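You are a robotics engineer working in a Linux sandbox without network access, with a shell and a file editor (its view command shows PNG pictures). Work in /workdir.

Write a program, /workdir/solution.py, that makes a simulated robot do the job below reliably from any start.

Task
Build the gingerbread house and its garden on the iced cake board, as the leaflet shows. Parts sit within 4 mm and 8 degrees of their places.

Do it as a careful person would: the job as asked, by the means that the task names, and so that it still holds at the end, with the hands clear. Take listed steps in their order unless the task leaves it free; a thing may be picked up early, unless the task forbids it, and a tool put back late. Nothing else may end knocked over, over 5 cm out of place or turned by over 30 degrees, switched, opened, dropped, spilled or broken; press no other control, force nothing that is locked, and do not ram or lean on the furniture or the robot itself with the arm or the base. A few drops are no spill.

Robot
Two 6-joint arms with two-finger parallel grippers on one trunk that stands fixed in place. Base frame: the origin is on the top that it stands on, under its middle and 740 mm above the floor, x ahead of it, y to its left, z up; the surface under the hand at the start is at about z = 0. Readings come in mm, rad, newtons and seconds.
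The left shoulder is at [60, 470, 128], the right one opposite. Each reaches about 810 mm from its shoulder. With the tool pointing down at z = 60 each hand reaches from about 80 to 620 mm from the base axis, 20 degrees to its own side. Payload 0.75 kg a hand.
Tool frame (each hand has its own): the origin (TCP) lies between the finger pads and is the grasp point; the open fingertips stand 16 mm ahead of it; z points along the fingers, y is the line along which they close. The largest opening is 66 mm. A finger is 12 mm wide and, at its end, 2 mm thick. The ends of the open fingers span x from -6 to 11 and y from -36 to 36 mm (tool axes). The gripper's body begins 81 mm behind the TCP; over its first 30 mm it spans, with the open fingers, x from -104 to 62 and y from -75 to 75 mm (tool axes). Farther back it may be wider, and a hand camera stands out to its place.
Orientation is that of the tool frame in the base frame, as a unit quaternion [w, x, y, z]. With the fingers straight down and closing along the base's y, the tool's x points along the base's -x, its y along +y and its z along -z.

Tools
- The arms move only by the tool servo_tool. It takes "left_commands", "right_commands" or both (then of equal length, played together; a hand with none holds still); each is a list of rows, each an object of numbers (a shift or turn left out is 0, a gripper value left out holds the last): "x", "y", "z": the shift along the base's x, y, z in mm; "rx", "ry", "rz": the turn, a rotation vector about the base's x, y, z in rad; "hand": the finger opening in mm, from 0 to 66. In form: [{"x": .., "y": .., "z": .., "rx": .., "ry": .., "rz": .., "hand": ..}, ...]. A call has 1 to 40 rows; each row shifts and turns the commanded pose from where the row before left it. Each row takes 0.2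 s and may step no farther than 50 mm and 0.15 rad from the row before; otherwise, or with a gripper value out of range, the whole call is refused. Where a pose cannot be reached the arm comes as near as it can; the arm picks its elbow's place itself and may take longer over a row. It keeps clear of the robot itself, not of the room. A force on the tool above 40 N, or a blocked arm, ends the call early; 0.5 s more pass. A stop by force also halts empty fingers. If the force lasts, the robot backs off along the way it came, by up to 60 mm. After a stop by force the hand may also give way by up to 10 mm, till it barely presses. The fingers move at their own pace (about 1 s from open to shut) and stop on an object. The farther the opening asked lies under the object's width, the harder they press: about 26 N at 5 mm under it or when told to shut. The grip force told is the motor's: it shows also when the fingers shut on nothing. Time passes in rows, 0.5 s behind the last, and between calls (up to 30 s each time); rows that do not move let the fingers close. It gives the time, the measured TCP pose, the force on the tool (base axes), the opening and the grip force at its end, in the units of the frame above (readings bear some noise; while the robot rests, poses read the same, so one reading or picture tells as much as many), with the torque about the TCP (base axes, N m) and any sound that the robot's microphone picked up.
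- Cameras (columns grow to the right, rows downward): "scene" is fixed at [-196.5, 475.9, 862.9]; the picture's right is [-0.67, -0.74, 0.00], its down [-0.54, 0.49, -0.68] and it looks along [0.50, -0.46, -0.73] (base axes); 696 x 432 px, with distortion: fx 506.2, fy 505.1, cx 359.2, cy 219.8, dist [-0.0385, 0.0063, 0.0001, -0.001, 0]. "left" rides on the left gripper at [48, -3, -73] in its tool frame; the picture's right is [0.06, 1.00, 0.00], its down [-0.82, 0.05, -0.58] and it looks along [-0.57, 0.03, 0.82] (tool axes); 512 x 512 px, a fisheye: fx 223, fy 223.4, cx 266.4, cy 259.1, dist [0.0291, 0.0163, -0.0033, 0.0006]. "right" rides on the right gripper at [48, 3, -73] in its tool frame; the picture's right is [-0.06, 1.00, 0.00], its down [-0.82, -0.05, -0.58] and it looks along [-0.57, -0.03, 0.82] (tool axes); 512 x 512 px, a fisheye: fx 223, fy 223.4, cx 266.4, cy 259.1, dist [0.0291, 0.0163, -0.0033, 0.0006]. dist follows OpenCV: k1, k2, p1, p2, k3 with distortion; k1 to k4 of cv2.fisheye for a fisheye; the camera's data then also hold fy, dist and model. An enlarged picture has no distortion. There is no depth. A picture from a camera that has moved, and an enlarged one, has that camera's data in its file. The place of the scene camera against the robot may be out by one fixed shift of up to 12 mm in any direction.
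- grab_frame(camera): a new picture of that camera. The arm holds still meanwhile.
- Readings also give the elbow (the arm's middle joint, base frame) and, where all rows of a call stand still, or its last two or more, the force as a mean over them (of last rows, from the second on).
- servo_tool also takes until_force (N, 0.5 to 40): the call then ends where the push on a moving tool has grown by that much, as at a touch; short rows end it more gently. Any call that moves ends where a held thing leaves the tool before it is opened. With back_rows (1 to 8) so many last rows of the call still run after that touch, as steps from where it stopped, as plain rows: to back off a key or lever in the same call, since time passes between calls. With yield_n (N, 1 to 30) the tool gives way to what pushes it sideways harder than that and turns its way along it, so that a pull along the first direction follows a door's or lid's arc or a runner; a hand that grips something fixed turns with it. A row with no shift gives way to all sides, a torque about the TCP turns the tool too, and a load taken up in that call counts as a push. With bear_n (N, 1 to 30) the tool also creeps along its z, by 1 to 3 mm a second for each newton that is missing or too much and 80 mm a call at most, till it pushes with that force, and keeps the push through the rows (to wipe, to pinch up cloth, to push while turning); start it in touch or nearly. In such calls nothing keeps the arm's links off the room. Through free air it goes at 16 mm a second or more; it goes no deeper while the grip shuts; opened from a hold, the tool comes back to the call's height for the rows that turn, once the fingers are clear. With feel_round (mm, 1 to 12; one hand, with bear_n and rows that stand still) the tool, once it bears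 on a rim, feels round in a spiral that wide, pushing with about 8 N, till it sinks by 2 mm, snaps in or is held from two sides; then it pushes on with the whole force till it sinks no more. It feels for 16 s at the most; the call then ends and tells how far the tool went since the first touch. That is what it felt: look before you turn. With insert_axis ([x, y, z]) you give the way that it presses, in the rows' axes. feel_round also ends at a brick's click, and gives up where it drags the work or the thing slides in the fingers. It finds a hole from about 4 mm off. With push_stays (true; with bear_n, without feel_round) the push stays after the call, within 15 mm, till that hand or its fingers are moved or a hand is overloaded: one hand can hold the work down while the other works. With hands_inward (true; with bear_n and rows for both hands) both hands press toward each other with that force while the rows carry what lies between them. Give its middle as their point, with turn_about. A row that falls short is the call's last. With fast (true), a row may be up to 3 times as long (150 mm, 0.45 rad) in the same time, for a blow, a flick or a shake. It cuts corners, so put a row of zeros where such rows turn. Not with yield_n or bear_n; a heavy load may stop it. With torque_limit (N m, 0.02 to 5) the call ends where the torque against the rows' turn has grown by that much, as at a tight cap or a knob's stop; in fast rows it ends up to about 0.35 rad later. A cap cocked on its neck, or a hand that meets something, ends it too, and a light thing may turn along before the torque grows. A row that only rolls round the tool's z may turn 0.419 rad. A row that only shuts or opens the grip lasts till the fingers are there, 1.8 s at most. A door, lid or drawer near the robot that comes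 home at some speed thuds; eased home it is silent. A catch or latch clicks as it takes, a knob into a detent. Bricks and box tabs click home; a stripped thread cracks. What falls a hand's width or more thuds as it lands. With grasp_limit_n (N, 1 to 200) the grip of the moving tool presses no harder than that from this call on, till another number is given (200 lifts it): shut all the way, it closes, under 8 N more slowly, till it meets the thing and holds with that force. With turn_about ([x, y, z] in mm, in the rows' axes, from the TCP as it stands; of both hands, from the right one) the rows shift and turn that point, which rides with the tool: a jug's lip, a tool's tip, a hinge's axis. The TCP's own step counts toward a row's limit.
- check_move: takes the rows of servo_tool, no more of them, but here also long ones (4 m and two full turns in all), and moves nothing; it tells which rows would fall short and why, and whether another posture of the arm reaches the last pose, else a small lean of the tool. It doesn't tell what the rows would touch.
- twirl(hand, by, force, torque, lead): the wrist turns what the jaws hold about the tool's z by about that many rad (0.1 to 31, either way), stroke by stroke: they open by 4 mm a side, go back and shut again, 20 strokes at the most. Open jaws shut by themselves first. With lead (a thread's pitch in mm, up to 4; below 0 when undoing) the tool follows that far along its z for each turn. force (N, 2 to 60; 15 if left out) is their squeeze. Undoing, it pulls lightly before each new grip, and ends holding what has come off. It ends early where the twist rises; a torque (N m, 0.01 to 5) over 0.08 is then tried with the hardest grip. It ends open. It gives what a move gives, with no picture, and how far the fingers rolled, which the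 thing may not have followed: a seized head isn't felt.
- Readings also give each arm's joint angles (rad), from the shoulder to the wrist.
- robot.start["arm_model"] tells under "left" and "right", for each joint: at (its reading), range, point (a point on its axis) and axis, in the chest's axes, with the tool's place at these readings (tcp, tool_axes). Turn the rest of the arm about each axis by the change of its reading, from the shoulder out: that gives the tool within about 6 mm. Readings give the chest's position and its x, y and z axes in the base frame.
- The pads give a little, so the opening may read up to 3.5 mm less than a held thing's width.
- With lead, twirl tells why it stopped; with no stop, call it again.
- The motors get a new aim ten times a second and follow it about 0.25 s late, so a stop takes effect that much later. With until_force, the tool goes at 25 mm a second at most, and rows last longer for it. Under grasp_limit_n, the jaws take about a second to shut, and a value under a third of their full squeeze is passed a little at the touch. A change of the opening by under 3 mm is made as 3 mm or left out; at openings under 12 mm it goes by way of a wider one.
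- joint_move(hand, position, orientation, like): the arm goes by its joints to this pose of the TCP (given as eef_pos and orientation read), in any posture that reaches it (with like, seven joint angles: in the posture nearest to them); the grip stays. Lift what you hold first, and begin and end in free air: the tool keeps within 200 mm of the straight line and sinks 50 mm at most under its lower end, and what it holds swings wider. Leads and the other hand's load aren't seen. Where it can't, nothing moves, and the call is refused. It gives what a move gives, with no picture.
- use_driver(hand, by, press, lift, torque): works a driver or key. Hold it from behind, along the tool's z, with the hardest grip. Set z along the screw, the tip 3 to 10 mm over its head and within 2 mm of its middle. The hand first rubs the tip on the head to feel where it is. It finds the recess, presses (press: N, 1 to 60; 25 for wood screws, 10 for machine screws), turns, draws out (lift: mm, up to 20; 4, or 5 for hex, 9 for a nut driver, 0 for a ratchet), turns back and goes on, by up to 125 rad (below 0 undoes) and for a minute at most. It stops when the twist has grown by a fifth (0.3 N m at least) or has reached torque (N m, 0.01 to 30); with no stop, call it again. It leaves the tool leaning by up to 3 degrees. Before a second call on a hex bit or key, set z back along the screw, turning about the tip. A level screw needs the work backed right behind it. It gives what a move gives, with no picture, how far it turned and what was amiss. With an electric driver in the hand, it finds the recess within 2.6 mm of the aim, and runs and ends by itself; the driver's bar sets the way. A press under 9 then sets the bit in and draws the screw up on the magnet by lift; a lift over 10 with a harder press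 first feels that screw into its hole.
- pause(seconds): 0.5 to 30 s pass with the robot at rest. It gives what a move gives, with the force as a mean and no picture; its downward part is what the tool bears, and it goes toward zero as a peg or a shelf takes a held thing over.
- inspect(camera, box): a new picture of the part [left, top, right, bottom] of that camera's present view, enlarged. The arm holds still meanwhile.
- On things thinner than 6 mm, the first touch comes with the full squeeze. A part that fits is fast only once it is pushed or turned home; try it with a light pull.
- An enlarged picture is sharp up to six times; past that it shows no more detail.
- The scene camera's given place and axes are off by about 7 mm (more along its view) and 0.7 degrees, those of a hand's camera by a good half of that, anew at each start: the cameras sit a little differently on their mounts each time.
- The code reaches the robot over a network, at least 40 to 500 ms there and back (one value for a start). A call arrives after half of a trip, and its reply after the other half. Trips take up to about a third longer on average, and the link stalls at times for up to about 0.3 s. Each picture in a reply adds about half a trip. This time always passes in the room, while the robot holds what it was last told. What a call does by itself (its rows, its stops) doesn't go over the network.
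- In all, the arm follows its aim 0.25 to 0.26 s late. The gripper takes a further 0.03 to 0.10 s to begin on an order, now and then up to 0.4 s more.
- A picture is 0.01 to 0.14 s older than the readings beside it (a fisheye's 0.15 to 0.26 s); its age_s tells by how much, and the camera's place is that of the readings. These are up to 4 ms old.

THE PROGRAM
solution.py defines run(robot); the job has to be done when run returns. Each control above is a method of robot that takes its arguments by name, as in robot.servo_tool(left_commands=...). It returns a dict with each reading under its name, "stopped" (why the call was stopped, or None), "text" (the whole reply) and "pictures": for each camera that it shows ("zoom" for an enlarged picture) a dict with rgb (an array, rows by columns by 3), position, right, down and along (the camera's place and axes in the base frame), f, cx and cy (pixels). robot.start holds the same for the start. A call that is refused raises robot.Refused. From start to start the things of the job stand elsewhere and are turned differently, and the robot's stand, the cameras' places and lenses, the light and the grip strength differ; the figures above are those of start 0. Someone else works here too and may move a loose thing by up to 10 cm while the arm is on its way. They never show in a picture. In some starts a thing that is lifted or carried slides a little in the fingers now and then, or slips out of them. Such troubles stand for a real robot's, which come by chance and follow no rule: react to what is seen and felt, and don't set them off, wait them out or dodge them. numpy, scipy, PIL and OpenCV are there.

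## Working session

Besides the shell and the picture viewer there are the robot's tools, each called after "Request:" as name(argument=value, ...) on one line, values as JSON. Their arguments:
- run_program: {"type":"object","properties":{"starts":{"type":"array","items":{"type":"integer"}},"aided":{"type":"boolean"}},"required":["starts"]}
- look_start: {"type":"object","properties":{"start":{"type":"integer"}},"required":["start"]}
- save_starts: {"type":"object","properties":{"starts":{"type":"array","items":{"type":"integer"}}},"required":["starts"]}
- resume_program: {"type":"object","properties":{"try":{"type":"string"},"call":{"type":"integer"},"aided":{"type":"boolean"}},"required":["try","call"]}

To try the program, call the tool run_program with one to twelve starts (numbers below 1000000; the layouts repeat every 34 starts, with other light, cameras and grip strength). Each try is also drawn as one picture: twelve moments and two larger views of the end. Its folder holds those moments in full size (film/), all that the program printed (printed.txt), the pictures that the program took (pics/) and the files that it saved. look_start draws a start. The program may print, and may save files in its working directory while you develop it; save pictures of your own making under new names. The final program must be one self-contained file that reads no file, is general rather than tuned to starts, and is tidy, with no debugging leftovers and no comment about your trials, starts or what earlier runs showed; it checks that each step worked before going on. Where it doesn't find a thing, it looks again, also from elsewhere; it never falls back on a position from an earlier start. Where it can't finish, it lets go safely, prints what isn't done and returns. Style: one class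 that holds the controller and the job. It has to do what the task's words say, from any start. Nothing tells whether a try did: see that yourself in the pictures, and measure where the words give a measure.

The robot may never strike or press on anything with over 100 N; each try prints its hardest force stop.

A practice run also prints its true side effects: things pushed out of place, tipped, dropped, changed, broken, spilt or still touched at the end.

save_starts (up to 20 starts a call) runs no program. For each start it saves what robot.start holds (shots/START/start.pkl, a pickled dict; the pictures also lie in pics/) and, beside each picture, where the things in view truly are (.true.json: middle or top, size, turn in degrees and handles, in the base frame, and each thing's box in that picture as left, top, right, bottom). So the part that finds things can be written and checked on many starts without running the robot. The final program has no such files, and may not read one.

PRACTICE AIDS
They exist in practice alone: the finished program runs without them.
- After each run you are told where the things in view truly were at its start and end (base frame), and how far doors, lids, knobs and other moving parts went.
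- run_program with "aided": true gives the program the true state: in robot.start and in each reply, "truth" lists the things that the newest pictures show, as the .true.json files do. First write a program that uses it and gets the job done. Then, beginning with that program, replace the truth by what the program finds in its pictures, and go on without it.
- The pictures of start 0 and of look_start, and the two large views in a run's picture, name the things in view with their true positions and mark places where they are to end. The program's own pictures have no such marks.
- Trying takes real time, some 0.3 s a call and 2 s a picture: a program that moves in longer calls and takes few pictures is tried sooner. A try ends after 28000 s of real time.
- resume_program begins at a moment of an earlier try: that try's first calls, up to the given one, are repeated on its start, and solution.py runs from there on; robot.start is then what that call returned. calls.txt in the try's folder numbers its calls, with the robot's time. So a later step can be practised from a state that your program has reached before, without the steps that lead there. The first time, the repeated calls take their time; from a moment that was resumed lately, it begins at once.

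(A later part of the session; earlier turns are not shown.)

```bash
cd /workdir && sed -n 1,420p src/job.py
```

```text
from world import *
from plan import *
from find import *

# ---------------------------------------------------------------- the controller and the job

ROW_KEYS = ('x', 'y', 'z', 'rx', 'ry', 'rz')
DRIFT = spread(0.6, 0.2)
GRIP_FORCE, LIFT, ATTEMPTS = 16.0, 22 * UP, 6
SURVEYS = [[('left', 290, 290), ('right', 290, -290)], [('left', 300, 50), ('right', 260, -50)],
           [('left', 170, 170), ('right', 170, -170)], [('left', 330, 400), ('right', 330, -400)]]
SAG, FRICTION = np.radians([[0, 1.03, 0.45, 0, 0, 0], [0.19, 1.02, 0.52, 0.21, 0.26, 0.2]])
BEARING = ('window gable', 'doorway gable', 'wall', 'roof', 'split-top tree')
PECKS = [(0, 0), (0, 0), (0.7, 0.7), (-0.7, -0.7), (0.7, -0.7), (-0.7, 0.7), (0, 0)]
UNSEEN = placed(solid((OTHER, [block((60, 500), (-500, 500), (0, 122))])), np.eye(4))


def read_pose(reply, hand):
    w, x, y, z = reply[hand + '_orientation']
    return frame(reply[hand + '_eef_pos'], Rotation.from_quat([x, y, z, w]).as_matrix())


def friction_lag(hand, q, sliding):
    """About how far the joints' readings trail their commands; sliding runs from -1, backwards, to 1, forwards."""
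    load = np.radians([0, loads(hand, q)[1] - 7, 0, 0, 0, 0])
    return SAG + 0.14 * load - 0.75 * sliding * (FRICTION + 0.08 * load)


def matching(sort, T, place):
    """A place, taken the way round that is nearest to a part's pose T."""
    return min((place @ twin for twin in sort.twins), key=lambda goal: np.linalg.norm(gap(T, goal)[3:]))


def misfit(sort, T, place):
    """How far a part at T lies from a place, in mm and degrees."""
    goal = matching(sort, T, place)
    return np.linalg.norm(carry(T - goal, sort.body.middle)), np.degrees(np.linalg.norm(gap(T, goal)[3:]))


def sits(part, place):
    """Whether a part on the board is in its place, with something to spare."""
    mm, degrees = misfit(part.sort, part.local, place)
    return mm < 3.3 and degrees < 6.5


def has_slipped(hand):
    return hand.load is not None and hand.width < hand.grasp.width - 4.5


class Builder:
    """Builds the gingerbread house and its garden with both arms, guided by the two hand cameras."""

    def __init__(self, robot):
        self.robot = robot
        self.kinds = make_kinds()
        self.belief = Record(P=np.zeros((0, 0)), nodes=[], views=[])
        self.hands = {name: self.new_hand(name) for name in SIDE}
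        self.board = add_node(self.belief, None, np.eye(4), spread(1, 1), name='board', body=board_body(), found=False,
                              doubted=False)
        names = [step.name for step in LEAFLET]
        self.parts = [add_node(self.belief, None, np.eye(4), spread(1, 1), name=name, sort=self.kinds[name],
                               body=self.kinds[name].body, found=False, goal=None, rise=LIFT, doubts=0) for name in names]
        self.holders, self.hazards, self.shunned = [], [ROOM, UNSEEN], []

    def new_hand(self, name):
        belief, read = self.belief, read_pose(self.robot.start, name)
        mount = inverse(read) @ as_view(self.robot.start['pictures'][name]).read
        doubt = np.radians([2.5] * 6 + [0.1, 0.3, 0.6, 0.6])
        arm = add_node(belief, None, np.zeros(10), doubt, hand=name, q=backward(name, read))
        tool = add_node(belief, arm, np.eye(4), DRIFT)
        return Record(name=name, arm=arm, tool=tool, mount=mount, camera=add_node(belief, tool, mount, spread(3, 0.3)),
                      fingers=[add_node(belief, tool, pose(y=33 * s), body=b) for s, b in zip((1, -1), FINGERS)],
                      width=66.0, load=None, grasp=None, tint=None, command=None, aim=arm.q,
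                      sliding=np.zeros(6), close_in=False, shut=False)

    def other(self, hand):
        return self.hands[OTHER_HAND[hand.name]]

    def holder_of(self, part):
        return next((hand for hand in self.hands.values() if hand.load is part), None)

    # ------------------------------------------------------------ where things are

    def joints(self, name, T):
        """The joint readings at which a hand's tool is truly at the poses T."""
        hand = self.hands[name]
        q = backward(name, T @ inverse(hand.tool.local))
        return q - (error_shares(name, q) @ hand.arm.local if q.ndim == 1 else hand.arm.local[:6])

    def tool_at(self, hand, q):
        """The tool's true pose at the joint readings q."""
        return forward(hand.name, q + error_shares(hand.name, q) @ hand.arm.local) @ hand.tool.local

    def bodies(self, hand, q=None):
        """The gripper, the forearm and the load of a hand, as they are or at other joint readings."""
        frames = links(hand.name, (hand.arm.q if q is None else q) + hand.arm.local[:6])
        T = hand.tool.T if q is None else frames[6]
        load = [placed(hand.load.body, T @ hand.load.local)] if hand.load else []
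        return hand_at(T, hand.width) + [placed(FOREARM_BODY, frames[2])] + load

    def standing(self, but=None):
        """All that stands on the table."""
        held = [hand.load for hand in self.hands.values()]
        return self.holders + [thing for thing in [self.board] + self.parts
                               if thing.found and not any(thing is other for other in held + [but])]

    def set_down(self, thing, T, sigma):
        """Takes a thing to stand at T on the table, whatever was believed of it before."""
        thing.parent, thing.local, thing.found = None, T, True
        loosen(self.belief, thing, sigma, keep=0)
        settle(self.belief)

    def obstacles(self, hand):
        return self.hazards + self.standing() + self.bodies(self.other(hand))

    def in_sight(self, hand):
        """All that a hand's camera may see."""
        other = self.other(hand)
        loads_held = [each.load for each in (hand, other) if each.load]
        return self.standing() + loads_held + hand.fingers + self.bodies(other)[:4]

    # ------------------------------------------------------------ moving

    def note(self, reply, moved):
        """Follows the hands to their poses as read; what was known of a reading's own error fades with the way gone."""
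        for hand in self.hands.values():
            q = backward(hand.name, read_pose(reply, hand.name))
            keep = np.exp(-np.linalg.norm(q - hand.arm.q) / 0.35 - (0.03 if hand is moved else 0.005))
            hand.arm.q, hand.tool.local = q, nudged(np.eye(4), keep * gap(np.eye(4), hand.tool.local))
            loosen(self.belief, hand.tool, DRIFT * np.sqrt(1 - keep ** 2), keep=keep)
            hand.width = reply[hand.name + '_width']
            for finger, side in zip(hand.fingers, (1, -1)):
                finger.local = pose(y=side * hand.width / 2)
        settle(self.belief)

    def take_command(self, hand):
        """Sets the arm's commanded pose, which all rows build on, to a known one that leaves the arm where it is."""
        q = hand.arm.q - friction_lag(hand.name, hand.arm.q, 0)
        T = forward(hand.name, q)
        x, y, z, w = Rotation.from_matrix(T[:3, :3]).as_quat().tolist()
        reply = self.robot.joint_move(hand=hand.name, position=T[:3, 3].tolist(), orientation=[w, x, y, z],
                                      like=np.insert(q, 2, 0).tolist())
        self.note(reply, hand)
        hand.command, hand.aim, hand.sliding = T, hand.arm.q, np.zeros(6)

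    def send(self, hand, rows, **options):
        reply = self.robot.servo_tool(**{hand.name + '_commands': rows}, **options)
        self.note(reply, hand)
        self.say('text', [line for line in reply['text'].split('\n') if line.split(':')[0] not in reply]) #DEV
        if reply['stopped'] or 'out of reach' in reply['text']:
            for each in self.hands.values():
                each.command, each.aim = None, each.arm.q
            loosen(self.belief, self.board, spread(3, 3, 0, 0, 0, 1))
            raise RuntimeError('a move was stopped: %s' % (reply['stopped'] or 'out of reach'))
        if any(has_slipped(each) for each in self.hands.values()):
            raise RuntimeError('a part has slipped out of the fingers')

    def drive(self, hand, postures):
        """Leads the joints' readings through postures, one a row, with commands that make up for most of the friction."""
        if hand.command is None:
            self.take_command(hand)
        rows = []
        for q in postures:
            hand.sliding = np.clip(hand.sliding + (q - hand.aim) / (0.15 * FRICTION), -1, 1)
            command = forward(hand.name, q - friction_lag(hand.name, q, hand.sliding))
            step = gap(hand.command, command)
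            count = int(max(np.linalg.norm(step[:3]) / 48, np.linalg.norm(step[3:]) / 0.145)) + 1
            rows += [dict(zip(ROW_KEYS, (step / count).tolist()))] * count
            hand.command, hand.aim = command, q
        rows.append({'x': 0.0})
        for k in range(0, len(rows), 40):
            self.send(hand, rows[k:k + 40])

    def leg(self, hand, start, end, pace):
        """Postures from start to end, up to pace mm apart, that slow down toward both."""
        length = np.abs((end - start) * JOINT_LEVERS * [1, 1, 1, 1.2, 1.1, 2.4]).max()
        count = int(1.5 * length / pace) + 2
        return [start + (end - start) * (3 - 2 * t) * t * t for t in np.linspace(0, 1, count + 1)[1:]]

    def way_to(self, hand, q, margin=14.0):
        return find_way(hand.name, hand.aim, q, lambda at: self.bodies(hand, at), self.obstacles(hand), margin)

    def follow(self, hand, way):
        self.say('way', hand.name, len(way), np.degrees(way[-1]).round()) #DEV
        self.drive(hand, [at for a, b in zip([hand.aim] + way, way) for at in self.leg(hand, a, b, 36)])

    def travel(self, hand, q):
        """Goes to a posture by a way that keeps clear of everything."""
        way = self.way_to(hand, q) or self.way_to(hand, q, 5.0)
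        if way is None:
            raise RuntimeError('no free way for the %s hand' % hand.name)
        self.follow(hand, way)

    def slide(self, hand, T, pace):
        """Moves the tool along a straight line."""
        start = self.tool_at(hand, hand.aim)
        step = gap(start, T)
        count = int(max(np.linalg.norm(step[:3]), 150 * np.linalg.norm(step[3:])) / pace) + 1
        self.drive(hand, [self.joints(hand.name, nudged(start, step * (k + 1) / count)) for k in range(count)])

    def steer(self, hand, T, point, way):
        """A short move along way that also makes up for how far a point on the tool lies aside of its place at T."""
        tilt = gap(hand.tool.T, T)[3:]
        tilt *= 0.7 * max(0.0, 1 - 0.005 / max(np.linalg.norm(tilt), 1e-9))
        miss = carry(T, point) - carry(hand.tool.T, point)
        start = self.tool_at(hand, hand.aim) @ pose(*point)
        step = np.r_[0.8 * miss + 0.2 * way * (miss @ way), tilt]
        self.slide(hand, nudged(start, step) @ pose(*-point), 3)

    def approach(self, hand, T, point, way, tolerance):
        """Comes to T along way in ever shorter steps, till a point on the tool lies within tolerance sideways.

        Gives False where something is in the way."""
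        due, lost = None, 0.0
        for _ in range(16):
            miss = carry(T, point) - carry(hand.tool.T, point)
            ahead = miss @ way
            aside = np.linalg.norm(miss - ahead * way)
            lost = 0.0 if due is None else max(0.0, lost + ahead - due)
            self.say('  app %.2f lost %.1f' % (ahead, lost), (miss - ahead * way).round(2), np.degrees(gap(hand.tool.T, T)[3:]).round(2), self.robot.last.get(hand.name + '_ft_force')) #DEV
            if -2 < ahead < 1.5 and aside < tolerance or lost > 6:
                break
            left = 0.45 * ahead - 0.5 if ahead > -0.7 else 7
            due = left + 0.4 * abs(ahead - left)
            self.steer(hand, pose(*-left * way) @ T, point, way)
        return lost <= 6

    def push(self, hand, T, point, way):
        """Goes on along way toward T in short steps, with a point on the tool in line, till it is there or is held up."""
        ahead, lost = carry(T - hand.tool.T, point) @ way, 0.0
        for _ in range(60):
            if lost > 3 or ahead < 1:
                break
            self.steer(hand, raised(T, 3 - ahead, way), point, way)
            before, ahead = ahead, carry(T - hand.tool.T, point) @ way
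            lost = max(0.0, lost + 2 - 1.5 * (before - ahead))
            miss = carry(T - hand.tool.T, point) #DEV
            self.say('  down lost %.1f h %.1f' % (lost, ahead), (miss - way * ahead).round(2), np.degrees(gap(hand.tool.T, T)[3:]).round(2), self.robot.last.get(hand.name + '_ft_force')) #DEV

    def relax(self, hand):
        """Takes back whatever the arm presses with, so that it stays where it is by friction alone."""
        hand.aim, hand.sliding = hand.arm.q, np.zeros(6)
        self.drive(hand, [hand.aim])

    def grip(self, hand, width):
        hand.shut = width == 0
        self.send(hand, [{'hand': float(width)}, {'x': 0.0}], grasp_limit_n=GRIP_FORCE)

    def rest(self, hand):
        if np.abs(hand.aim - REST[hand.name]).max() > 0.05:
            self.travel(hand, REST[hand.name])

    # ------------------------------------------------------------ looking

    def picture(self, hand, points=None):
        """A picture of a hand's camera, enlarged round some points if they fill only a part of it."""
        box = None
        if points is not None:
            local = carry(inverse(hand.camera.T), points)
            pixels = project(as_view(self.robot.start['pictures'][hand.name]), local)
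            half = np.clip(np.ptp(pixels, axis=0).max() / 2 + 10, 44, 150)
            middle = np.clip((pixels.min(0) + pixels.max(0)) / 2, half, 512 - half)
            box = np.r_[middle - half, middle + half].round().astype(int).tolist() if half < 150 else None
        if box:
            shot = self.robot.inspect(camera=hand.name, box=box)['pictures']['zoom']
        else:
            shot = self.robot.grab_frame(camera=hand.name)['pictures'][hand.name]
        view = as_view(shot, white_of(shot['rgb']) if hand.tint is None else hand.tint)
        view.camera, view.hand = hand.camera, hand
        self.belief.views = [old for old in self.belief.views if old.hand is not hand] + [view]
        settle(self.belief)
        return view

    def measure(self, views, *things, least=0.4):
        """Finds things in the views, near where they are believed to be, and takes that in; gives the fit, or 0."""
        pairs = [(view, thing, self.in_sight(view.hand)) for view in views for thing in things]
        step, quality = search(self.belief, pairs)
        before = things[0].T #DEV
        lines = [] #DEV
        if quality >= least:
            shift(self.belief, step)
            lines = refine(self.belief, pairs, step)
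        self.seen(views, things[0], quality, lines, before) #DEV
        return quality if quality >= least else 0.0

    def spot(self, hands, part, views=None):
        """Measures a part in close views; where it does not fit well there, it is also sought more widely."""
        views, before = views or self.close_views(hands, part), remember(self.belief)
        near = self.measure(views, part)
        if near < 0.6:
            nearby = remember(self.belief)
            recall(self.belief, before)
            if self.seek(hands, part) > near + 0.05:
                return True
            recall(self.belief, nearby)
        return near > 0

    def seek(self, hands, part):
        """Measures a part that may have tipped, or swung round between the fingers or in its socket; gives the fit, or 0."""
        holder = self.holder_of(part)
        views = [self.picture(hand, carry(part.T, part.body.middle) + block(*[(-55, 55)] * 3)) for hand in hands]
        swings = [part.local]
        if holder:
            swings += [pose(*PINCH, pitch=angle) @ pose(*-PINCH) @ part.local for angle in range(20, 360, 20)]
        elif part.sort.holder is SOCKET:
            swings += [part.local @ pose(yaw=angle) for angle in range(20, 360 // len(part.sort.twins), 20)]
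        fits = [search(*self.trial(views, part, part.T @ inverse(part.local) @ local, spread(3, 7)), 300)[1] for local in swings]
        if max(fits) > max(fits[0] + 0.1, 0.55):
            part.local = swings[np.argmax(fits)]
        if holder:
            self.doubt_grip(holder, spread(5, 0.3, 5, 2, 15, 2))
        else:
            loosen(self.belief, part, spread(3, 3, 3, 7, 7, 7))
            settle(self.belief)
        if not self.measure(views, part):
            return 0.0
        loosen(self.belief, part, spread(0.7, 1.5))
        return self.measure(self.close_views(hands, part), part)

    def trial(self, views, part, T, sigma):
        """A belief of its own about a copy of a part at T, and the pairs by which to search for that copy in some views."""
        trial, copy = on_trial(part.body, T, sigma)
        return trial, [(pinned(view), copy, [copy if thing is part else thing for thing in self.in_sight(view.hand)])
                       for view in views]

    def check_way_round(self, hands, part):
        """Makes sure by the hands' last pictures that a part whose two ends differ does not lie the other way round."""
        if len(part.sort.twins) == 1:
            votes, count = np.sum([lead(view, part, part.T @ pose(yaw=180), self.in_sight(view.hand))
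                                   for view in self.belief.views if any(view.hand is hand for hand in hands)], axis=0)
            self.say('  round %.0f of %d' % (votes, count)) #DEV
            if votes > 8 + 0.25 * count:
                part.local = part.local @ pose(yaw=180)
                settle(self.belief)
                raise RuntimeError('the %s lies the other way round' % part.name)

    def close_views(self, hands, part, more=()):
        """Pictures of a part, and of more points; a hand that holds it finds out how far it gives between the fingers."""
        views = [self.picture(hand, np.vstack([self.around(part), *more])) for hand in hands]
        for hand, view in zip(hands, views):
            if hand.load is part:
                axis, middle = part.local[1, :3], carry(inverse(part.local), PINCH)
                share = min((hand.width + 1) / hand.grasp.width, 1.0)
                trial, (pair,) = self.trial([view], part, part.T, spread(1.5, 2))
                for reach in (7, 4):
                    pair[1].body = squashed(part.sort.body, share, axis, middle)
                    shift(trial, search(trial, [pair], 300)[0])
                    share = min(share * (1 + widening(find_edges(outline(*pair), reach), axis, 0.4 / hand.grasp.width)), 1.0)
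                part.body = squashed(part.sort.body, share, axis, middle)
                self.say('  squash %.3f width %.1f of %.1f' % (share, hand.width, hand.grasp.width)) #DEV
        return views

    def point_camera(self, hand, eye, marks, slants=(20, 8), keep_off=(), roll=None):
        """Takes a hand's camera to eye, facing some marks, if it gets there freely; its last joint may be asked to be near roll."""
        marks = np.atleast_2d(marks)
        tools = sighting(eye, marks.mean(0), hand.mount, slants)
        postures = self.joints(hand.name, tools)
        hidden = np.array([np.isfinite(first_met(hand_at(T, hand.width)[:2], eye, unit(marks - eye))[0]).mean() for T in tools])
        effort = np.abs(postures - hand.aim).sum(1) / 10 if roll is None else np.abs(postures[:, 5] - roll)
        for k in np.argsort((12 - leeway(postures)).clip(0) / 4 + tools[:, 2, 2] + effort + 6 * hidden)[:3]:
            q = postures[k]
            if leeway(q) > 4 and hidden[k] < 0.2 and clearance(self.bodies(hand, q), self.obstacles(hand) + list(keep_off), 25, 25) >= 25:
                way = self.way_to(hand, q)
                if way:
                    self.follow(hand, way)
                    return True
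        return False

    def watch(self, hand, marks, other=None, keep_off=(), but=None):
        """Takes a hand to a good place to look at marks from, if there is one; another hand may be looking already."""
        screens = self.standing(but) + self.bodies(self.other(hand))[:4]
        places = vantage_points(marks, screens, other)
        wider = np.r_[marks, marks.mean(0) + 1.3 * (marks - marks.mean(0))]
        return any(self.point_camera(hand, eye, wider, (14, 2), keep_off) for eye in places)

    def survey(self, hand, target):
        """Pictures of the table around a target, from above and from all sides that the hand gets to."""
        views = []
        for around, up in [(0, 90)] + [(angle, 58) for angle in range(0, 360, 60)]:
            if any(self.point_camera(hand, target + pose(yaw=around, pitch=-up - more)[:3, 0] * reach, target, (0, 10))
                   for more, reach in ((0, 340), (0, 290), (10, 320), (15, 270))):
                views.append(fixed(self.picture(hand)))
        return views

    # ------------------------------------------------------------ getting ready

    def locate_board(self):
        """Looks for the board from above, from one place after another."""
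        for name, x, y, z in (('left', 250, 130, 310), ('right', 250, -130, 310), ('left', 340, 40, 350), ('right', 200, -40, 350)):
            hand, board = self.hands[name], self.board
            self.rest(self.other(hand))
            if hand.load or not self.point_camera(hand, np.array([x, y, z]), (300, 0, 0)):
                continue
            view, before = self.picture(hand), remember(self.belief)
            for sigma in (10, 40) if board.found else ():
                loosen(self.belief, board, spread(sigma, sigma, 0, 0, 0, sigma / 4))
                if self.measure([view], board, least=0.5):
                    return
            known = board.found
            self.set_down(board, find_board([fixed(view)], board.body), spread(15, 15, 0.5, 0.2, 0.2, 5))
            if self.measure([view], board, least=0.5):
                return
            board.found = known
            recall(self.belief, before)
        raise RuntimeError('the board is not to be seen')

    def calibrate(self, hand):
        """Looks at the board and at the fingers from several postures, which shows the arm's and the camera's errors."""
        self.rest(self.other(hand))
        good = 0
        for x, y, z, roll in [(250, 130, 290, 0), (230, 70, 265, 1), (340, 170, 255, -1), (230, 220, 285, 2),
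                              (300, 80, 260, -2), (370, 240, 290, 1), (210, 130, 270, -1)]:
            eye = np.array([x, -SIDE[hand.name] * y, z])
            if not self.point_camera(hand, eye, carry(self.board.T, (0, 0, ICING)), (20,), roll=1.1 * roll):
                continue
            view = self.picture(hand)
            if not self.measure([view], self.board, least=0.5):
                continue
            good += 1
            if good == 1:
```

```bash
cd /workdir && sed -n 420,810p src/job.py; cat dev/devjob.py dev/main1.py dev/opt.sh dev/mk.sh
```

```text
            if good == 1:
                hand.tint = white_in(view, self.board, self.in_sight(hand))
                self.measure([view], *hand.fingers, least=0.6)
                loosen(self.belief, hand.camera, spread(0.7, 0.2))
            if good in (2, 4):
                self.grip(hand, 20)
                self.measure([self.picture(hand, carry(hand.tool.T, block((-12, 12), (-25, 25), (-15, 20))))],
                             *hand.fingers, least=0.7)
                self.grip(hand, 66)
        self.say('CAL', hand.name, good, hand.tint, np.degrees(hand.arm.local), gap(hand.mount, hand.camera.local) * [1, 1, 1, 57, 57, 57]) #DEV
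        if good < 3:
            raise RuntimeError('the %s camera does not make out the board' % hand.name)

    def take_stock(self, name=None):
        """Finds anew the parts that are not in place, from more and more places while one is missing.

        With the name of a part that has gone astray, it also looks where that last was, and asks only for that."""
        for hand in self.hands.values():
            self.rest(hand)
        loose = [part for part in self.parts if part.goal is None]
        astray = [part.T[:2, 3] for part in loose if part.name == name and not part.found and part.T[:3, 3].any()]
        rounds = [[('left' if y > 0 else 'right', x, y) for x, y in astray] + SURVEYS[0]] + SURVEYS[1:]
        for part in loose:
            part.found = False
        self.holders, self.hazards = [holder for holder in self.holders if holder.parent is None], [ROOM, UNSEEN]
        views = []
        for surveys in rounds:
            for side, x, y in surveys:
                views += self.survey(self.hands[side], np.array([x, y, 30.0]))
                self.rest(self.hands[side])
            known = [thing for thing in [self.board] + self.parts if thing.found]
            guessed = find_parts(views, [part.sort for part in loose], known)
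            self.dump_survey(views, guessed) #DEV
            if all(sum(guess.sort is part.sort for guess in guessed) == sum(each.sort is part.sort for each in loose)
                   for part in loose if name in (None, part.name)):
                break
        for guess in guessed:
            part = next(part for part in loose if part.sort is guess.sort and not part.found)
            self.set_down(part, guess.T, spread(2, 2, 2, 2, 2, 120 / part.body.half[0]))
            part.rise = LIFT
            self.say('FOUND', part.name, part.T[:3, 3].round(), 'yaw %.0f up %.2f score %.2f gain %d' % (heading(part.T), part.T[2, 2], guess.score, guess.gain)) #DEV
            if guess.holder:
                self.holders.append(add_node(self.belief, part, np.eye(4), body=guess.holder))
        self.hazards = [ROOM]

    # ------------------------------------------------------------ handling a part

    def around(self, part, T=None):
        return carry(part.T if T is None else T, part.body.corners)

    def reach_for(self, hand, part, grasp):
        """Closes a hand on a part, standing or in the other hand, with two looks at it on the way in."""
        self.grip(hand, opening(grasp.width))
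        first = stand_off(part.T @ grasp.T, hand.width, [part])
        self.travel(hand, self.joints(hand.name, backed(part.T @ grasp.T, first)))
        hand.close_in = True
        if part.parent is None:
            loosen(self.belief, part, spread(2.5, 2.5, 1.5, 0.7, 0.7, 1.5))
        for back in (first - 23, 0):
            if not self.spot([hand], part):
                part.found = False
                raise RuntimeError('the %s is not where it was' % part.name)
            if back:
                self.check_way_round([hand], part)
            target = backed(part.T @ grasp.T, back)
            shift_mm, turn_rad = np.linalg.norm(gap(backed(hand.tool.T, -23 if back else 23 - first), target).reshape(2, 3), axis=1)
            if shift_mm > 25 or turn_rad > 0.35:
                raise RuntimeError('the %s lies otherwise than it seemed' % part.name)
            if not self.approach(hand, target, PINCH, hand.tool.T[:3, 2], 1.5 if back else 0.7):
                raise RuntimeError('the fingers do not get round the %s' % part.name)
        slip = gap(part.T @ grasp.T, hand.tool.T) #DEV
        self.grip(hand, 0)
        self.say('grasped', hand.width, grasp.width, slip[:3].round(2), np.degrees(slip[3:]).round(2)) #DEV
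        if not grasp.width - 4.5 < hand.width < grasp.width + 2.5:
            part.found = False
            raise RuntimeError('the fingers did not shut on the %s' % part.name)
        for holder in self.holders:
            if holder.parent is part:
                holder.parent, holder.local = None, holder.T
        miss = gap(np.eye(4), inverse(part.T @ grasp.T) @ hand.tool.T) * [1, 0, 1, 0, 1, 0]
        part.parent, part.local, part.goal = hand.tool, inverse(grasp.T @ nudged(np.eye(4), miss)), None
        hand.load, hand.grasp, part.doubts = part, grasp, 0
        self.doubt_grip(hand, spread(0.7, 0.4, 0.7, 1.5, 1.5, 1), keep=0)

    def doubt_grip(self, hand, sigma, keep=1.0):
        loosen(self.belief, hand.load, sigma, keep=keep, pivot=carry(inverse(hand.load.local), PINCH))
        settle(self.belief)

    def check_grip(self, hands):
        """Finds out with the hands' cameras how the part lies in the first of them, even if it has slid."""
        part, before = hands[0].load, hands[0].load.local
        self.doubt_grip(hands[0], spread(1.5, 0.3, 1.5, 1, 3, 1))
        if not self.spot(hands, part):
            part.doubts += 1
            raise RuntimeError('the %s is not to be made out in the hand' % part.name)
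        self.check_way_round(hands, part)
        if np.linalg.norm(gap(before, part.local)[3:]) > 0.25:
            raise RuntimeError('the %s has swung round in the hand' % part.name)

    def let_go(self, hand):
        """Opens the fingers, as far as there is room, and draws the hand back."""
        self.relax(hand)
        part, hand.load, hand.close_in = hand.load, None, True
        if part:
            part.body = part.sort.body
        if hand.shut:
            least, things = min(max(hand.width + 6, 12), 66), self.standing(part)
            width = next((width for width in np.arange(opening(hand.width + 1), least, -2)
                          if clearance(hand_at(hand.tool.T, width), things, 1.5) >= 1.5), least)
            self.grip(hand, width)
            if hand.width < width - 2.5:
                self.grip(hand, max(hand.width - 3, least))
        self.slide(hand, backed(hand.tool.T, stand_off(hand.tool.T, hand.width, [each for each in self.parts if each.found])), 6)
        hand.close_in = False

    def put_down(self, hand):
        """Lowers what a hand holds onto the freest spot of the table that it reaches, and lets go."""
        part, things = hand.load, self.standing() + [ROOM]
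        size = np.linalg.norm(carry(part.local, part.body.corners), axis=1).max()
        spots = block(range(120, 440, 20), range(-440, 441, 20), [35])
        room = np.min([distances(thing.body, carry(inverse(thing.T), spots + [0, 0, 100 * (thing is ROOM)]), 120)
                       for thing in things], axis=0)
        self.rest(self.other(hand))
        for spot in spots[np.argsort(-room)]:
            high, low = (pose(*spot[:2], z) @ DOWN for z in (size + 15, 17))
            postures = self.joints(hand.name, np.array([high, low]))
            way = leeway(postures).min() > 5 and self.way_to(hand, postures[0])
            if way:
                self.follow(hand, way)
                self.push(hand, low, PINCH, -UP)
                self.set_down(part, part.T, spread(5, 5))
                self.let_go(hand)
                part.found = False
                return
        raise RuntimeError('there is no room to put the %s down' % part.name)

    def lift(self, hand):
        self.slide(hand, raised(hand.tool.T, 1, hand.load.rise), 3)
        hand.close_in = False

    def hand_over(self, giver, where, grasp):
        taker, part = self.other(giver), giver.load
        self.rest(taker)
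        self.travel(giver, self.joints(giver.name, where @ inverse(part.local)))
        self.check_grip([giver])
        self.reach_for(taker, part, grasp)
        taker.close_in = False
        self.let_go(giver)

    def seat_of(self, part, goal):
        """A part's place on the board, moved along with the parts that it joins, as they truly stand."""
        points, moved = [], []
        for other in self.neighbours(part, goal):
            local = carry(inverse(goal) @ other.goal, other.body.dots)
            near = other.body.dots[distances(part.body, local, 4) < 4]
            points, moved = points + list(carry(other.goal, near)), moved + list(carry(other.local, near))
        if not points:
            return self.board.T @ goal
        (a, at), (b, to) = ((p - p.mean(0), p.mean(0)) for p in (np.array(points) * [1, 1, 0], np.array(moved) * [1, 1, 0]))
        yaw = np.degrees(np.arctan2(np.cross(a, b)[:, 2].sum(), (a * b).sum()))
        return self.board.T @ pose(*to, yaw) @ pose(*-at) @ goal

    def neighbours(self, part, goal):
        return [other for other in self.parts if other is not part and other.goal is not None
                and clearance([placed(part.body, goal)], [placed(other.body, other.goal)], 3) < 2]

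    def look_at_work(self, hands, part, goal):
        """Measures the board, the parts that a part joins and the part itself; tells whether the part is seen."""
        views = self.close_views(hands, part, [self.around(part, self.board.T @ goal)])
        fits = [self.measure([view], self.board) for view in views]
        fits += [self.measure(views, other) for other in self.neighbours(part, goal)]
        if not any(fits):
            loosen(self.belief, self.board, spread(4, 4, 0, 0, 0, 1))
            if not self.measure([self.picture(hand) for hand in hands], self.board):
                self.board.doubted = True
                raise RuntimeError('the board is not where it was')
            views = None
        return self.spot(hands, part, views)

    def examine(self, part, place):
        """Looks at a part on the board with both hands, from two sides; tells whether it sits in its place."""
        marks, lookers = carry(part.T, part.body.dots[::len(part.body.dots) // 30]), []
        first, second = sorted(self.hands.values(), key=lambda hand: SIDE[hand.name] * part.T[1, 3])
        self.rest(second)
        for hand in (first, second):
            lookers += [hand] * self.watch(hand, marks, *lookers, but=part)
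        loosen(self.belief, part, spread(1.5, 3))
        part.found = bool(lookers) and self.look_at_work(lookers, part, matching(part.sort, part.local, place))
        self.say('EXAMINED', part.name, len(lookers), part.found, 'miss %.2f mm %.2f deg' % misfit(part.sort, part.local, place)) #DEV
        return part.found and sits(part, place)

    def fit(self, hand, step, goal, short):
        """Leads the part in the hand into its place, to short mm before it, and lets go."""
        part, helper, up = hand.load, self.other(hand), self.board.T[:3, :3] @ step.up
        sideways = np.linalg.svd([up])[2][1:]

        def tool_for(height, offset=(0, 0)):
            return raised(self.seat_of(part, goal), 1, height * up + offset @ sideways) @ inverse(part.local)

        def left_to_go():
            return self.around(part) - self.around(part, self.seat_of(part, goal))

        def height():
            return left_to_go().mean(0) @ up

        self.rest(helper)
        self.travel(hand, self.joints(hand.name, tool_for(step.depth + 18)))
        stroke = [body for T in (tool_for(0), backed(tool_for(0), STAND_OFF)) for body in hand_at(T, 30)]
        foot = part.body.dots[np.argsort(carry(goal, part.body.dots)[:, 2])[:len(part.body.dots) // 2:12]]
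        marks = carry(raised(self.board.T @ goal, step.depth + 3, up), foot)
        lookers = [hand] + [helper] * (self.watch(helper, marks, hand, stroke))
        loosen(self.belief, self.board, spread(0.5, 0.5, 0, 0, 0, 0.15))
        self.check_grip(lookers)
        self.look_at_work(lookers, part, goal)
        level, part.rise, hand.close_in = step.depth + 2, (step.depth + 8) * up, True
        attempt = -1 #DEV
        for offset in PECKS:
            attempt += 1 #DEV
            point = part.local[:3, 3]
            self.approach(hand, tool_for(level + 7), point, -up, 1.5)
            self.doubt_grip(hand, spread(0.3, 0.4))
            self.look_at_work(lookers, part, goal)
            if self.approach(hand, tool_for(level, offset), point, -up, 0.45):
                self.push(hand, tool_for(short or -2, offset), point, -up)
            self.doubt_grip(hand, spread(0.7, 0.3, 0.7, 1, 3, 1))
            for other in self.neighbours(part, goal):
                loosen(self.belief, other, spread(0.5, 0.7))
            self.relax(hand)
            self.look_at_work(lookers, part, goal)
            self.say('DOWN', attempt, True, 'height %.1f top %.1f' % (height(), left_to_go()[:, 2].max())) #DEV
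            if height() < short + 2.5 and left_to_go()[:, 2].max() < short + 3.5:
                break
            level = min(height(), step.depth) + 2 if left_to_go()[:, 2].max() < height() + 2 else step.depth + 2
            self.slide(hand, raised(hand.tool.T, max(level + 10 - height(), 12), up), 3)
            self.doubt_grip(hand, spread(0.4, 0.2, 0.4, 0.7, 1, 0.4))
        else:
            raise RuntimeError('the %s does not go in' % part.name)
        reparent(self.belief, part, self.board)
        part.local = nudged(part.local, np.r_[0, 0, goal[2, 3] - part.local[2, 3], 0, 0, 0])
        loosen(self.belief, part, spread(0.7, 0.7, 1 + short / 2, 1.5, 1.5, 1.5))
        for other in self.neighbours(part, goal):
            loosen(self.belief, other, spread(0.5, 0.7))
        self.let_go(hand)
        part.found = self.look_at_work(lookers, part, goal)
        self.say('PLACED', part.name, 'attempt', attempt, part.found, 'miss %.2f mm %.2f deg' % misfit(part.sort, part.local, goal)) #DEV
        if not part.found or not sits(part, goal):
            raise RuntimeError('the %s does not sit in its place' % part.name)
        part.goal = goal

    # ------------------------------------------------------------ the job

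    def route_for(self, part, step):
        """The legs by which a part gets to its place on the board; the last tells which way round and how deep."""
        shorts, up = (0, 4, 8) if part.name == 'pointed tree' else (0,), self.board.T[:3, :3] @ step.up
        ends = [(step.place @ twin, short) for twin in part.sort.twins for short in shorts]
        goals = [(raised(self.board.T @ goal, short, up), (step.depth + 10 - short) * up, short / 4) for goal, short in ends]
        hand = self.holder_of(part)
        held = hand and (hand.name, Record(T=inverse(part.local), width=hand.grasp.width, cost=0.0, fits=True))
        route = plan_route(part.sort, (part.T, part.rise, 0), goals, self.hazards + self.standing(part), self.joints,
                           held, self.shunned)
        if route:
            route[-1].goal, route[-1].short = next(end for end, (T, _, _) in zip(ends, goals) if T is route[-1].end)
        return route

    def in_place(self, part, step):
        """Whether a part that is not in a hand sits in a step's place already."""
        if not part.found or self.holder_of(part) or misfit(part.sort, inverse(self.board.T) @ part.T, step.place)[0] > 9:
            return False
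        self.holders = [holder for holder in self.holders if holder.parent is not part]
        reparent(self.belief, part, self.board)
        part.rise = (step.depth + 8) * self.board.T[:3, :3] @ step.up
        if self.examine(part, step.place):
            part.goal = matching(part.sort, part.local, step.place)
        return part.goal is not None

    def put(self, step):
        """Takes a part to its place on the board, by way of the other hand where that is needed."""
        free = [part for part in self.parts if part.name == step.name and part.goal is None]
        if not any(part.parent for part in free) and not all(part.found for part in free):
            self.take_stock(step.name)
        if any(self.in_place(part, step) for part in free):
            return
        routes = [(self.route_for(part, step), part) for part in [part for part in free if part.parent] or free if part.found]
        routes = [(route, part) for route, part in routes if route]
        if not routes:
            for part in free:
                part.found, part.doubts = False, 2
            raise RuntimeError('no %s is found within reach' % step.name)
        route, part = min(routes, key=lambda each: each[0][0].cost)
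        self.say('ROUTE', part.name, [(leg.hand, (leg.grasp.T @ np.r_[PINCH, 1])[:3].round(), leg.grasp.T[:3, 2].round(2)) for leg in route], route[0].cost) #DEV
        self.shunned += [leg.grasp.T for leg in route]
        hand = self.hands[route[0].hand]
        if hand.load is None:
            self.rest(self.other(hand))
            self.reach_for(hand, part, route[0].grasp)
            self.lift(hand)
        for leg, later in zip(route, route[1:]):
            self.hand_over(self.hands[leg.hand], leg.end, later.grasp)
        self.fit(self.hands[route[-1].hand], step, route[-1].goal, route[-1].short)

    def recover(self):
        """After a mishap: draws the hands out of the work, and finds out what they still hold."""
        for hand in self.hands.values():
            if hand.load and (hand.load.parent is not hand.tool or has_slipped(hand)):
                hand.close_in |= hand.load.parent is not hand.tool
                hand.load.body, hand.load = hand.load.sort.body, None
        for part in self.parts:
            if self.holder_of(part):
                part.found = True
            elif part.parent and not (part.parent is self.board and part.found):
                self.set_down(part, part.T, spread(5, 5))
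                part.found = False
        for hand in sorted(self.hands.values(), key=lambda hand: hand.load is not None):
            if hand.close_in and hand.load:
                self.relax(hand)
                self.lift(hand)
            elif hand.close_in:
                self.let_go(hand)
            if hand.load and hand.load.doubts > 1:
                self.put_down(hand)
        if self.board.doubted:
            self.locate_board()
            self.board.doubted = False

    def attempt(self, what, action, *arguments):
        """Carries out an action, recovering from mishaps a few times; tells whether it was done."""
        self.shunned = []
        for tries in range(ATTEMPTS):
            try:
                if tries:
                    self.recover()
                action(*arguments)
                return True
            except Exception as trouble:
                print('%s: %s' % (what, trouble))
                self.say('TROUBLE', what, trouble) #DEV
                self.trace() #DEV
        return False

    def get_ready(self):
        self.locate_board()
        for hand in self.hands.values():
            self.calibrate(hand)
        self.take_stock()

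    def part_at(self, step):
        return next((part for part in self.parts if part.name == step.name and part.goal is not None
                     and misfit(part.sort, part.goal, step.place)[0] < 1), None)

    def look_over(self):
        """Looks at the work from all round; parts that bear no others and no longer sit count as not in place."""
        steps = [step for step in LEAFLET if step.name not in BEARING and self.part_at(step)]
        parts, seen = [self.part_at(step) for step in steps], np.zeros(len(steps))
        for part in parts:
            loosen(self.belief, part, spread(1.5, 4))
        for x, y in ((150, -190), (-150, -190), (-190, 110), (190, 110)):
            eyes = [carry(self.board.T, (share * x, share * y, 240)) for share in (1, 0.7, 0.4)]
            hand = self.hands['left' if eyes[0][1] > 0 else 'right']
            self.rest(self.other(hand))
            if any(self.point_camera(hand, eye, carry(self.board.T, (x / 4, y / 4, 50)), (8, -4)) for eye in eyes):
                view = self.picture(hand)
                seen += [self.measure([view], thing) for thing in [self.board] + parts][1:]
        for step, part, fit in zip(steps, parts, seen):
            self.say('OVER', part.name, 'fit %.2f' % fit, 'miss %.2f mm %.2f deg' % misfit(part.sort, part.local, step.place)) #DEV
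        for step, part, fit in zip(steps, parts, seen):
            if not (fit > 0.9 and sits(part, step.place) or self.examine(part, step.place)):
                part.goal = None

    def clear_hands(self):
        """Puts down what is still held, and takes both hands away from the work."""
        self.recover()
        for hand in self.hands.values():
            if hand.load:
                self.put_down(hand)
            self.rest(hand)

    def do_steps(self):
        """Carries out, in their order, the steps of the leaflet that are still to do."""
        return all(self.part_at(step) or self.attempt(step.name, self.put, step) for step in LEAFLET)

    def build(self):
        if self.attempt('getting ready', self.get_ready) and self.do_steps() and self.attempt('looking over', self.look_over):
            self.do_steps()
        self.attempt('clearing the hands', self.clear_hands)
        undone = [step.name for step in LEAFLET if not self.part_at(step)]
        print('Not in place: %s.' % ', '.join(undone) if undone else 'The house and its garden are built.')
import pickle,time,traceback,os
NAMES={'gingerbread wall':'wall','gingerbread roof':'roof','split-top tree biscuit':'split-top tree','pointed tree biscuit':'pointed tree','gingerbread fence':'fence','candy cane':'cane','chocolate door biscuit':'door'}
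class Count:
    def __init__(s,robot): s.r=robot; s.start=robot.start; s.Refused=robot.Refused; s.n=0; s.pics=0; s.last=robot.start; s.truth=robot.start.get('truth'); s.rows=[]
    def __getattr__(s,n):
        def f(**k):
            r=getattr(s.r,n)(**k); s.n+=1; s.pics+=bool(r.get('pictures')); s.last=r
            if r.get('pictures'): s.truth=r.get('truth')
            s.rows.append((n,k,{a:(b if a!='pictures' else {c:{x:y for x,y in p.items() if x!='rgb'} for c,p in (b or {}).items()}) for a,b in r.items() if a!='text'}))
            return r
        return f
LOG=open('log.txt','w'); T0=time.time()
import faulthandler,signal
def watchdog(seconds):
    faulthandler.dump_traceback_later(seconds+30,exit=True,file=LOG)
    def ring(*a): raise KeyboardInterrupt('watchdog')
    try: signal.signal(signal.SIGALRM,ring); signal.alarm(seconds)
    except ValueError: pass
np.set_printoptions(precision=2,suppress=True,linewidth=200,legacy='1.25')
def say(self,*a):
    if a[0]=='text':
        a=[l for l in a[1] if l.strip()]
        if not a: return
    print('[%d %ds]'%(self.robot.n,time.time()-T0),*a,file=LOG,flush=True)
def name_of(self,t): return getattr(t,'name','board' if t is self.board else 'finger')
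def versus(self,thing):
    """belief minus truth of a part's middle, both taken against the board"""
    tr=self.robot.truth or []; b=[t for t in tr if 'board' in t['name']]
    if b: self.true_board=b[0]
    if not hasattr(thing,'sort') or not hasattr(self,'true_board'): return ''
    B=pose(*self.true_board['centre'][:2],0,self.true_board['yaw']); me=carry(inverse(self.board.T)@thing.T,thing.body.middle)
    c=[(carry(inverse(B),t['centre']),t) for t in tr if NAMES.get(t['name'],t['name'])==thing.name]
    if not c: return ''
    p,t=min(c,key=lambda x:np.linalg.norm(x[0]-me))
    return 'err %s %.1f'%((me-p).round(1),(heading(inverse(self.board.T)@thing.T)-t['yaw']+self.true_board['yaw']+90)%180-90)
def seen(self,views,thing,quality,lines,before):
    g=gap(before,thing.T); 
    self.say('  see',''.join(v.hand.name[0] for v in views),name_of(self,thing),'q%.2f'%quality,['%d/%d %.2f'%(l.found.sum(),len(l.found),np.median(np.abs(l.offsets[l.found])) if l.found.any() else 9) for l in lines],'moved',g[:3].round(1),np.degrees(g[3:]).round(1),versus(self,thing))
    for v in views:
        if getattr(v,'im',None) is None: v.im=np.ascontiguousarray(v.raw[:,:,::-1])
        ls=[l for l in lines if l.view is v] or [outline(v,thing,self.in_sight(v.hand))]
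        for l in ls:
            if not len(l.points): continue
            for k,p in enumerate(in_picture(l)[0]):
                ok=hasattr(l,'found') and l.found[k]
                cv2.circle(v.im,tuple(np.round(p*16).astype(int)),14,(0,220,0) if ok else (255,0,255) if lines else (0,0,255),-1,cv2.LINE_AA,4)
        cv2.imwrite('v%04d%s.jpg'%(v.n,v.hand.name[0]),v.im)
Builder.say=say; Builder.seen=seen
def trace(self): LOG.write(''.join(traceback.format_exc().splitlines(True)[-9:]))
def dump_survey(self,views,guessed):
    self.say('SURVEY',len(views),'views',len(guessed),'found')
    pickle.dump(dict(views=[dict(raw=v.raw,read=v.read,T=v.T,model=v.model,f=v.f,fy=v.fy,cx=v.cx,cy=v.cy,dist=v.dist,tint=v.hand.tint) for v in views],
        things=[(t.name,t.T,t.found) for t in [self.board]+self.parts],found=[([n for n,k in self.kinds.items() if k is g.sort][0],g.T) for g in guessed]),open('survey%d.pkl'%self.robot.n,'wb'))
Builder.trace=trace; Builder.dump_survey=dump_survey
_way=Builder.way_to
def way_to(self,hand,q,m=14.):
    w=_way(self,hand,q,m)
    if w is None:
        ob=self.obstacles(hand); self.say('NOWAY',m,hand.name,np.degrees(hand.aim).round(),np.degrees(q).round(),[(round(float(leeway(x))),round(clearance(self.bodies(hand,x),ob,40),1)) for x in (hand.aim,q)])
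        pickle.dump(dict(hand=hand.name,a=hand.aim,b=q,things=[placed(t.body,t.T) for t in ob],off=hand.arm.local,width=hand.width,load=hand.load and placed(hand.load.body,hand.load.local)),open('noway%d.pkl'%self.robot.n,'wb'))
    return w
Builder.way_to=way_to

import io
def known_of(b):
    K={id(b.robot):('robot',),id(ROOM):('g','ROOM'),id(UNSEEN):('g','UNSEEN'),id(PALM):('g','PALM'),id(b.kinds):('kinds',),id(b.board.body):('board',),id(FINGERS[0]):('f',0),id(FINGERS[1]):('f',1)}
    for n,k in b.kinds.items(): K[id(k)]=('sort',n); K[id(k.body)]=('body',n); K[id(k.holder)]=('holder',n)
    K.pop(id(None),None)
    for v in b.belief.views:
        for a in ('raw','rgb','masks','im'):
            if hasattr(v,a): K[id(getattr(v,a))]=('none',)
    for t in b.belief.nodes: K[id(t.rates)]=('none',)
    return K
def snap(b,name):
    K=known_of(b)
    class P(pickle.Pickler):
        def persistent_id(s,o): return K.get(id(o))
    os.makedirs('snap',exist_ok=True)
    with open('snap/%s.pkl'%name,'wb') as f: P(f).dump(dict(b.__dict__))
_pic=Builder.picture
def picture(self,hand,points=None):
    v=_pic(self,hand,points); v.n=self.robot.n; v.tint=white_of(v.raw) if hand.tint is None else hand.tint; snap(self,'%04d'%v.n); return v
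Builder.picture=picture
def run(robot):
    watchdog(LIMIT); pickle.dump(dict(robot.start),open('start.pkl','wb')); robot=Count(robot); b=Builder(robot)
    if ONLY: Builder.do_steps=lambda s:all([s.part_at(x) or s.attempt(x.name,s.put,x) for x in LEAFLET if x.name in ONLY])
    try: b.build()
    except BaseException as e:
        traceback.print_exc(file=LOG); print('FAILED',repr(e))
    import resource
    print(sum(p.goal is not None for p in b.parts),'placed',robot.n,'calls',robot.pics,'pics',round(time.time()-T0),'s',resource.getrusage(0).ru_maxrss//1024,'MB'); LOG.flush(); signal.alarm(0); pickle.dump(robot.rows,open('rows.pkl','wb'))
LIMIT=4000
ONLY=None
#!/bin/bash
# opt.sh "python settings" -> solution.py with the dev hooks
cd /workdir; echo "$1" > tmp/opt.py; dev/mk.sh dev/devjob.py dev/main1.py tmp/opt.py
#!/bin/bash
# mk.sh files... -> solution.py
cd /workdir; cat src/geo.py src/vision.py src/arm.py src/world.py src/kit.py src/plan.py $(ls src/find.py 2>/dev/null) src/job.py "$@" | grep -v -E '^from (geo|vision|arm|kit|find|plan|world|job) import' > solution.py
```

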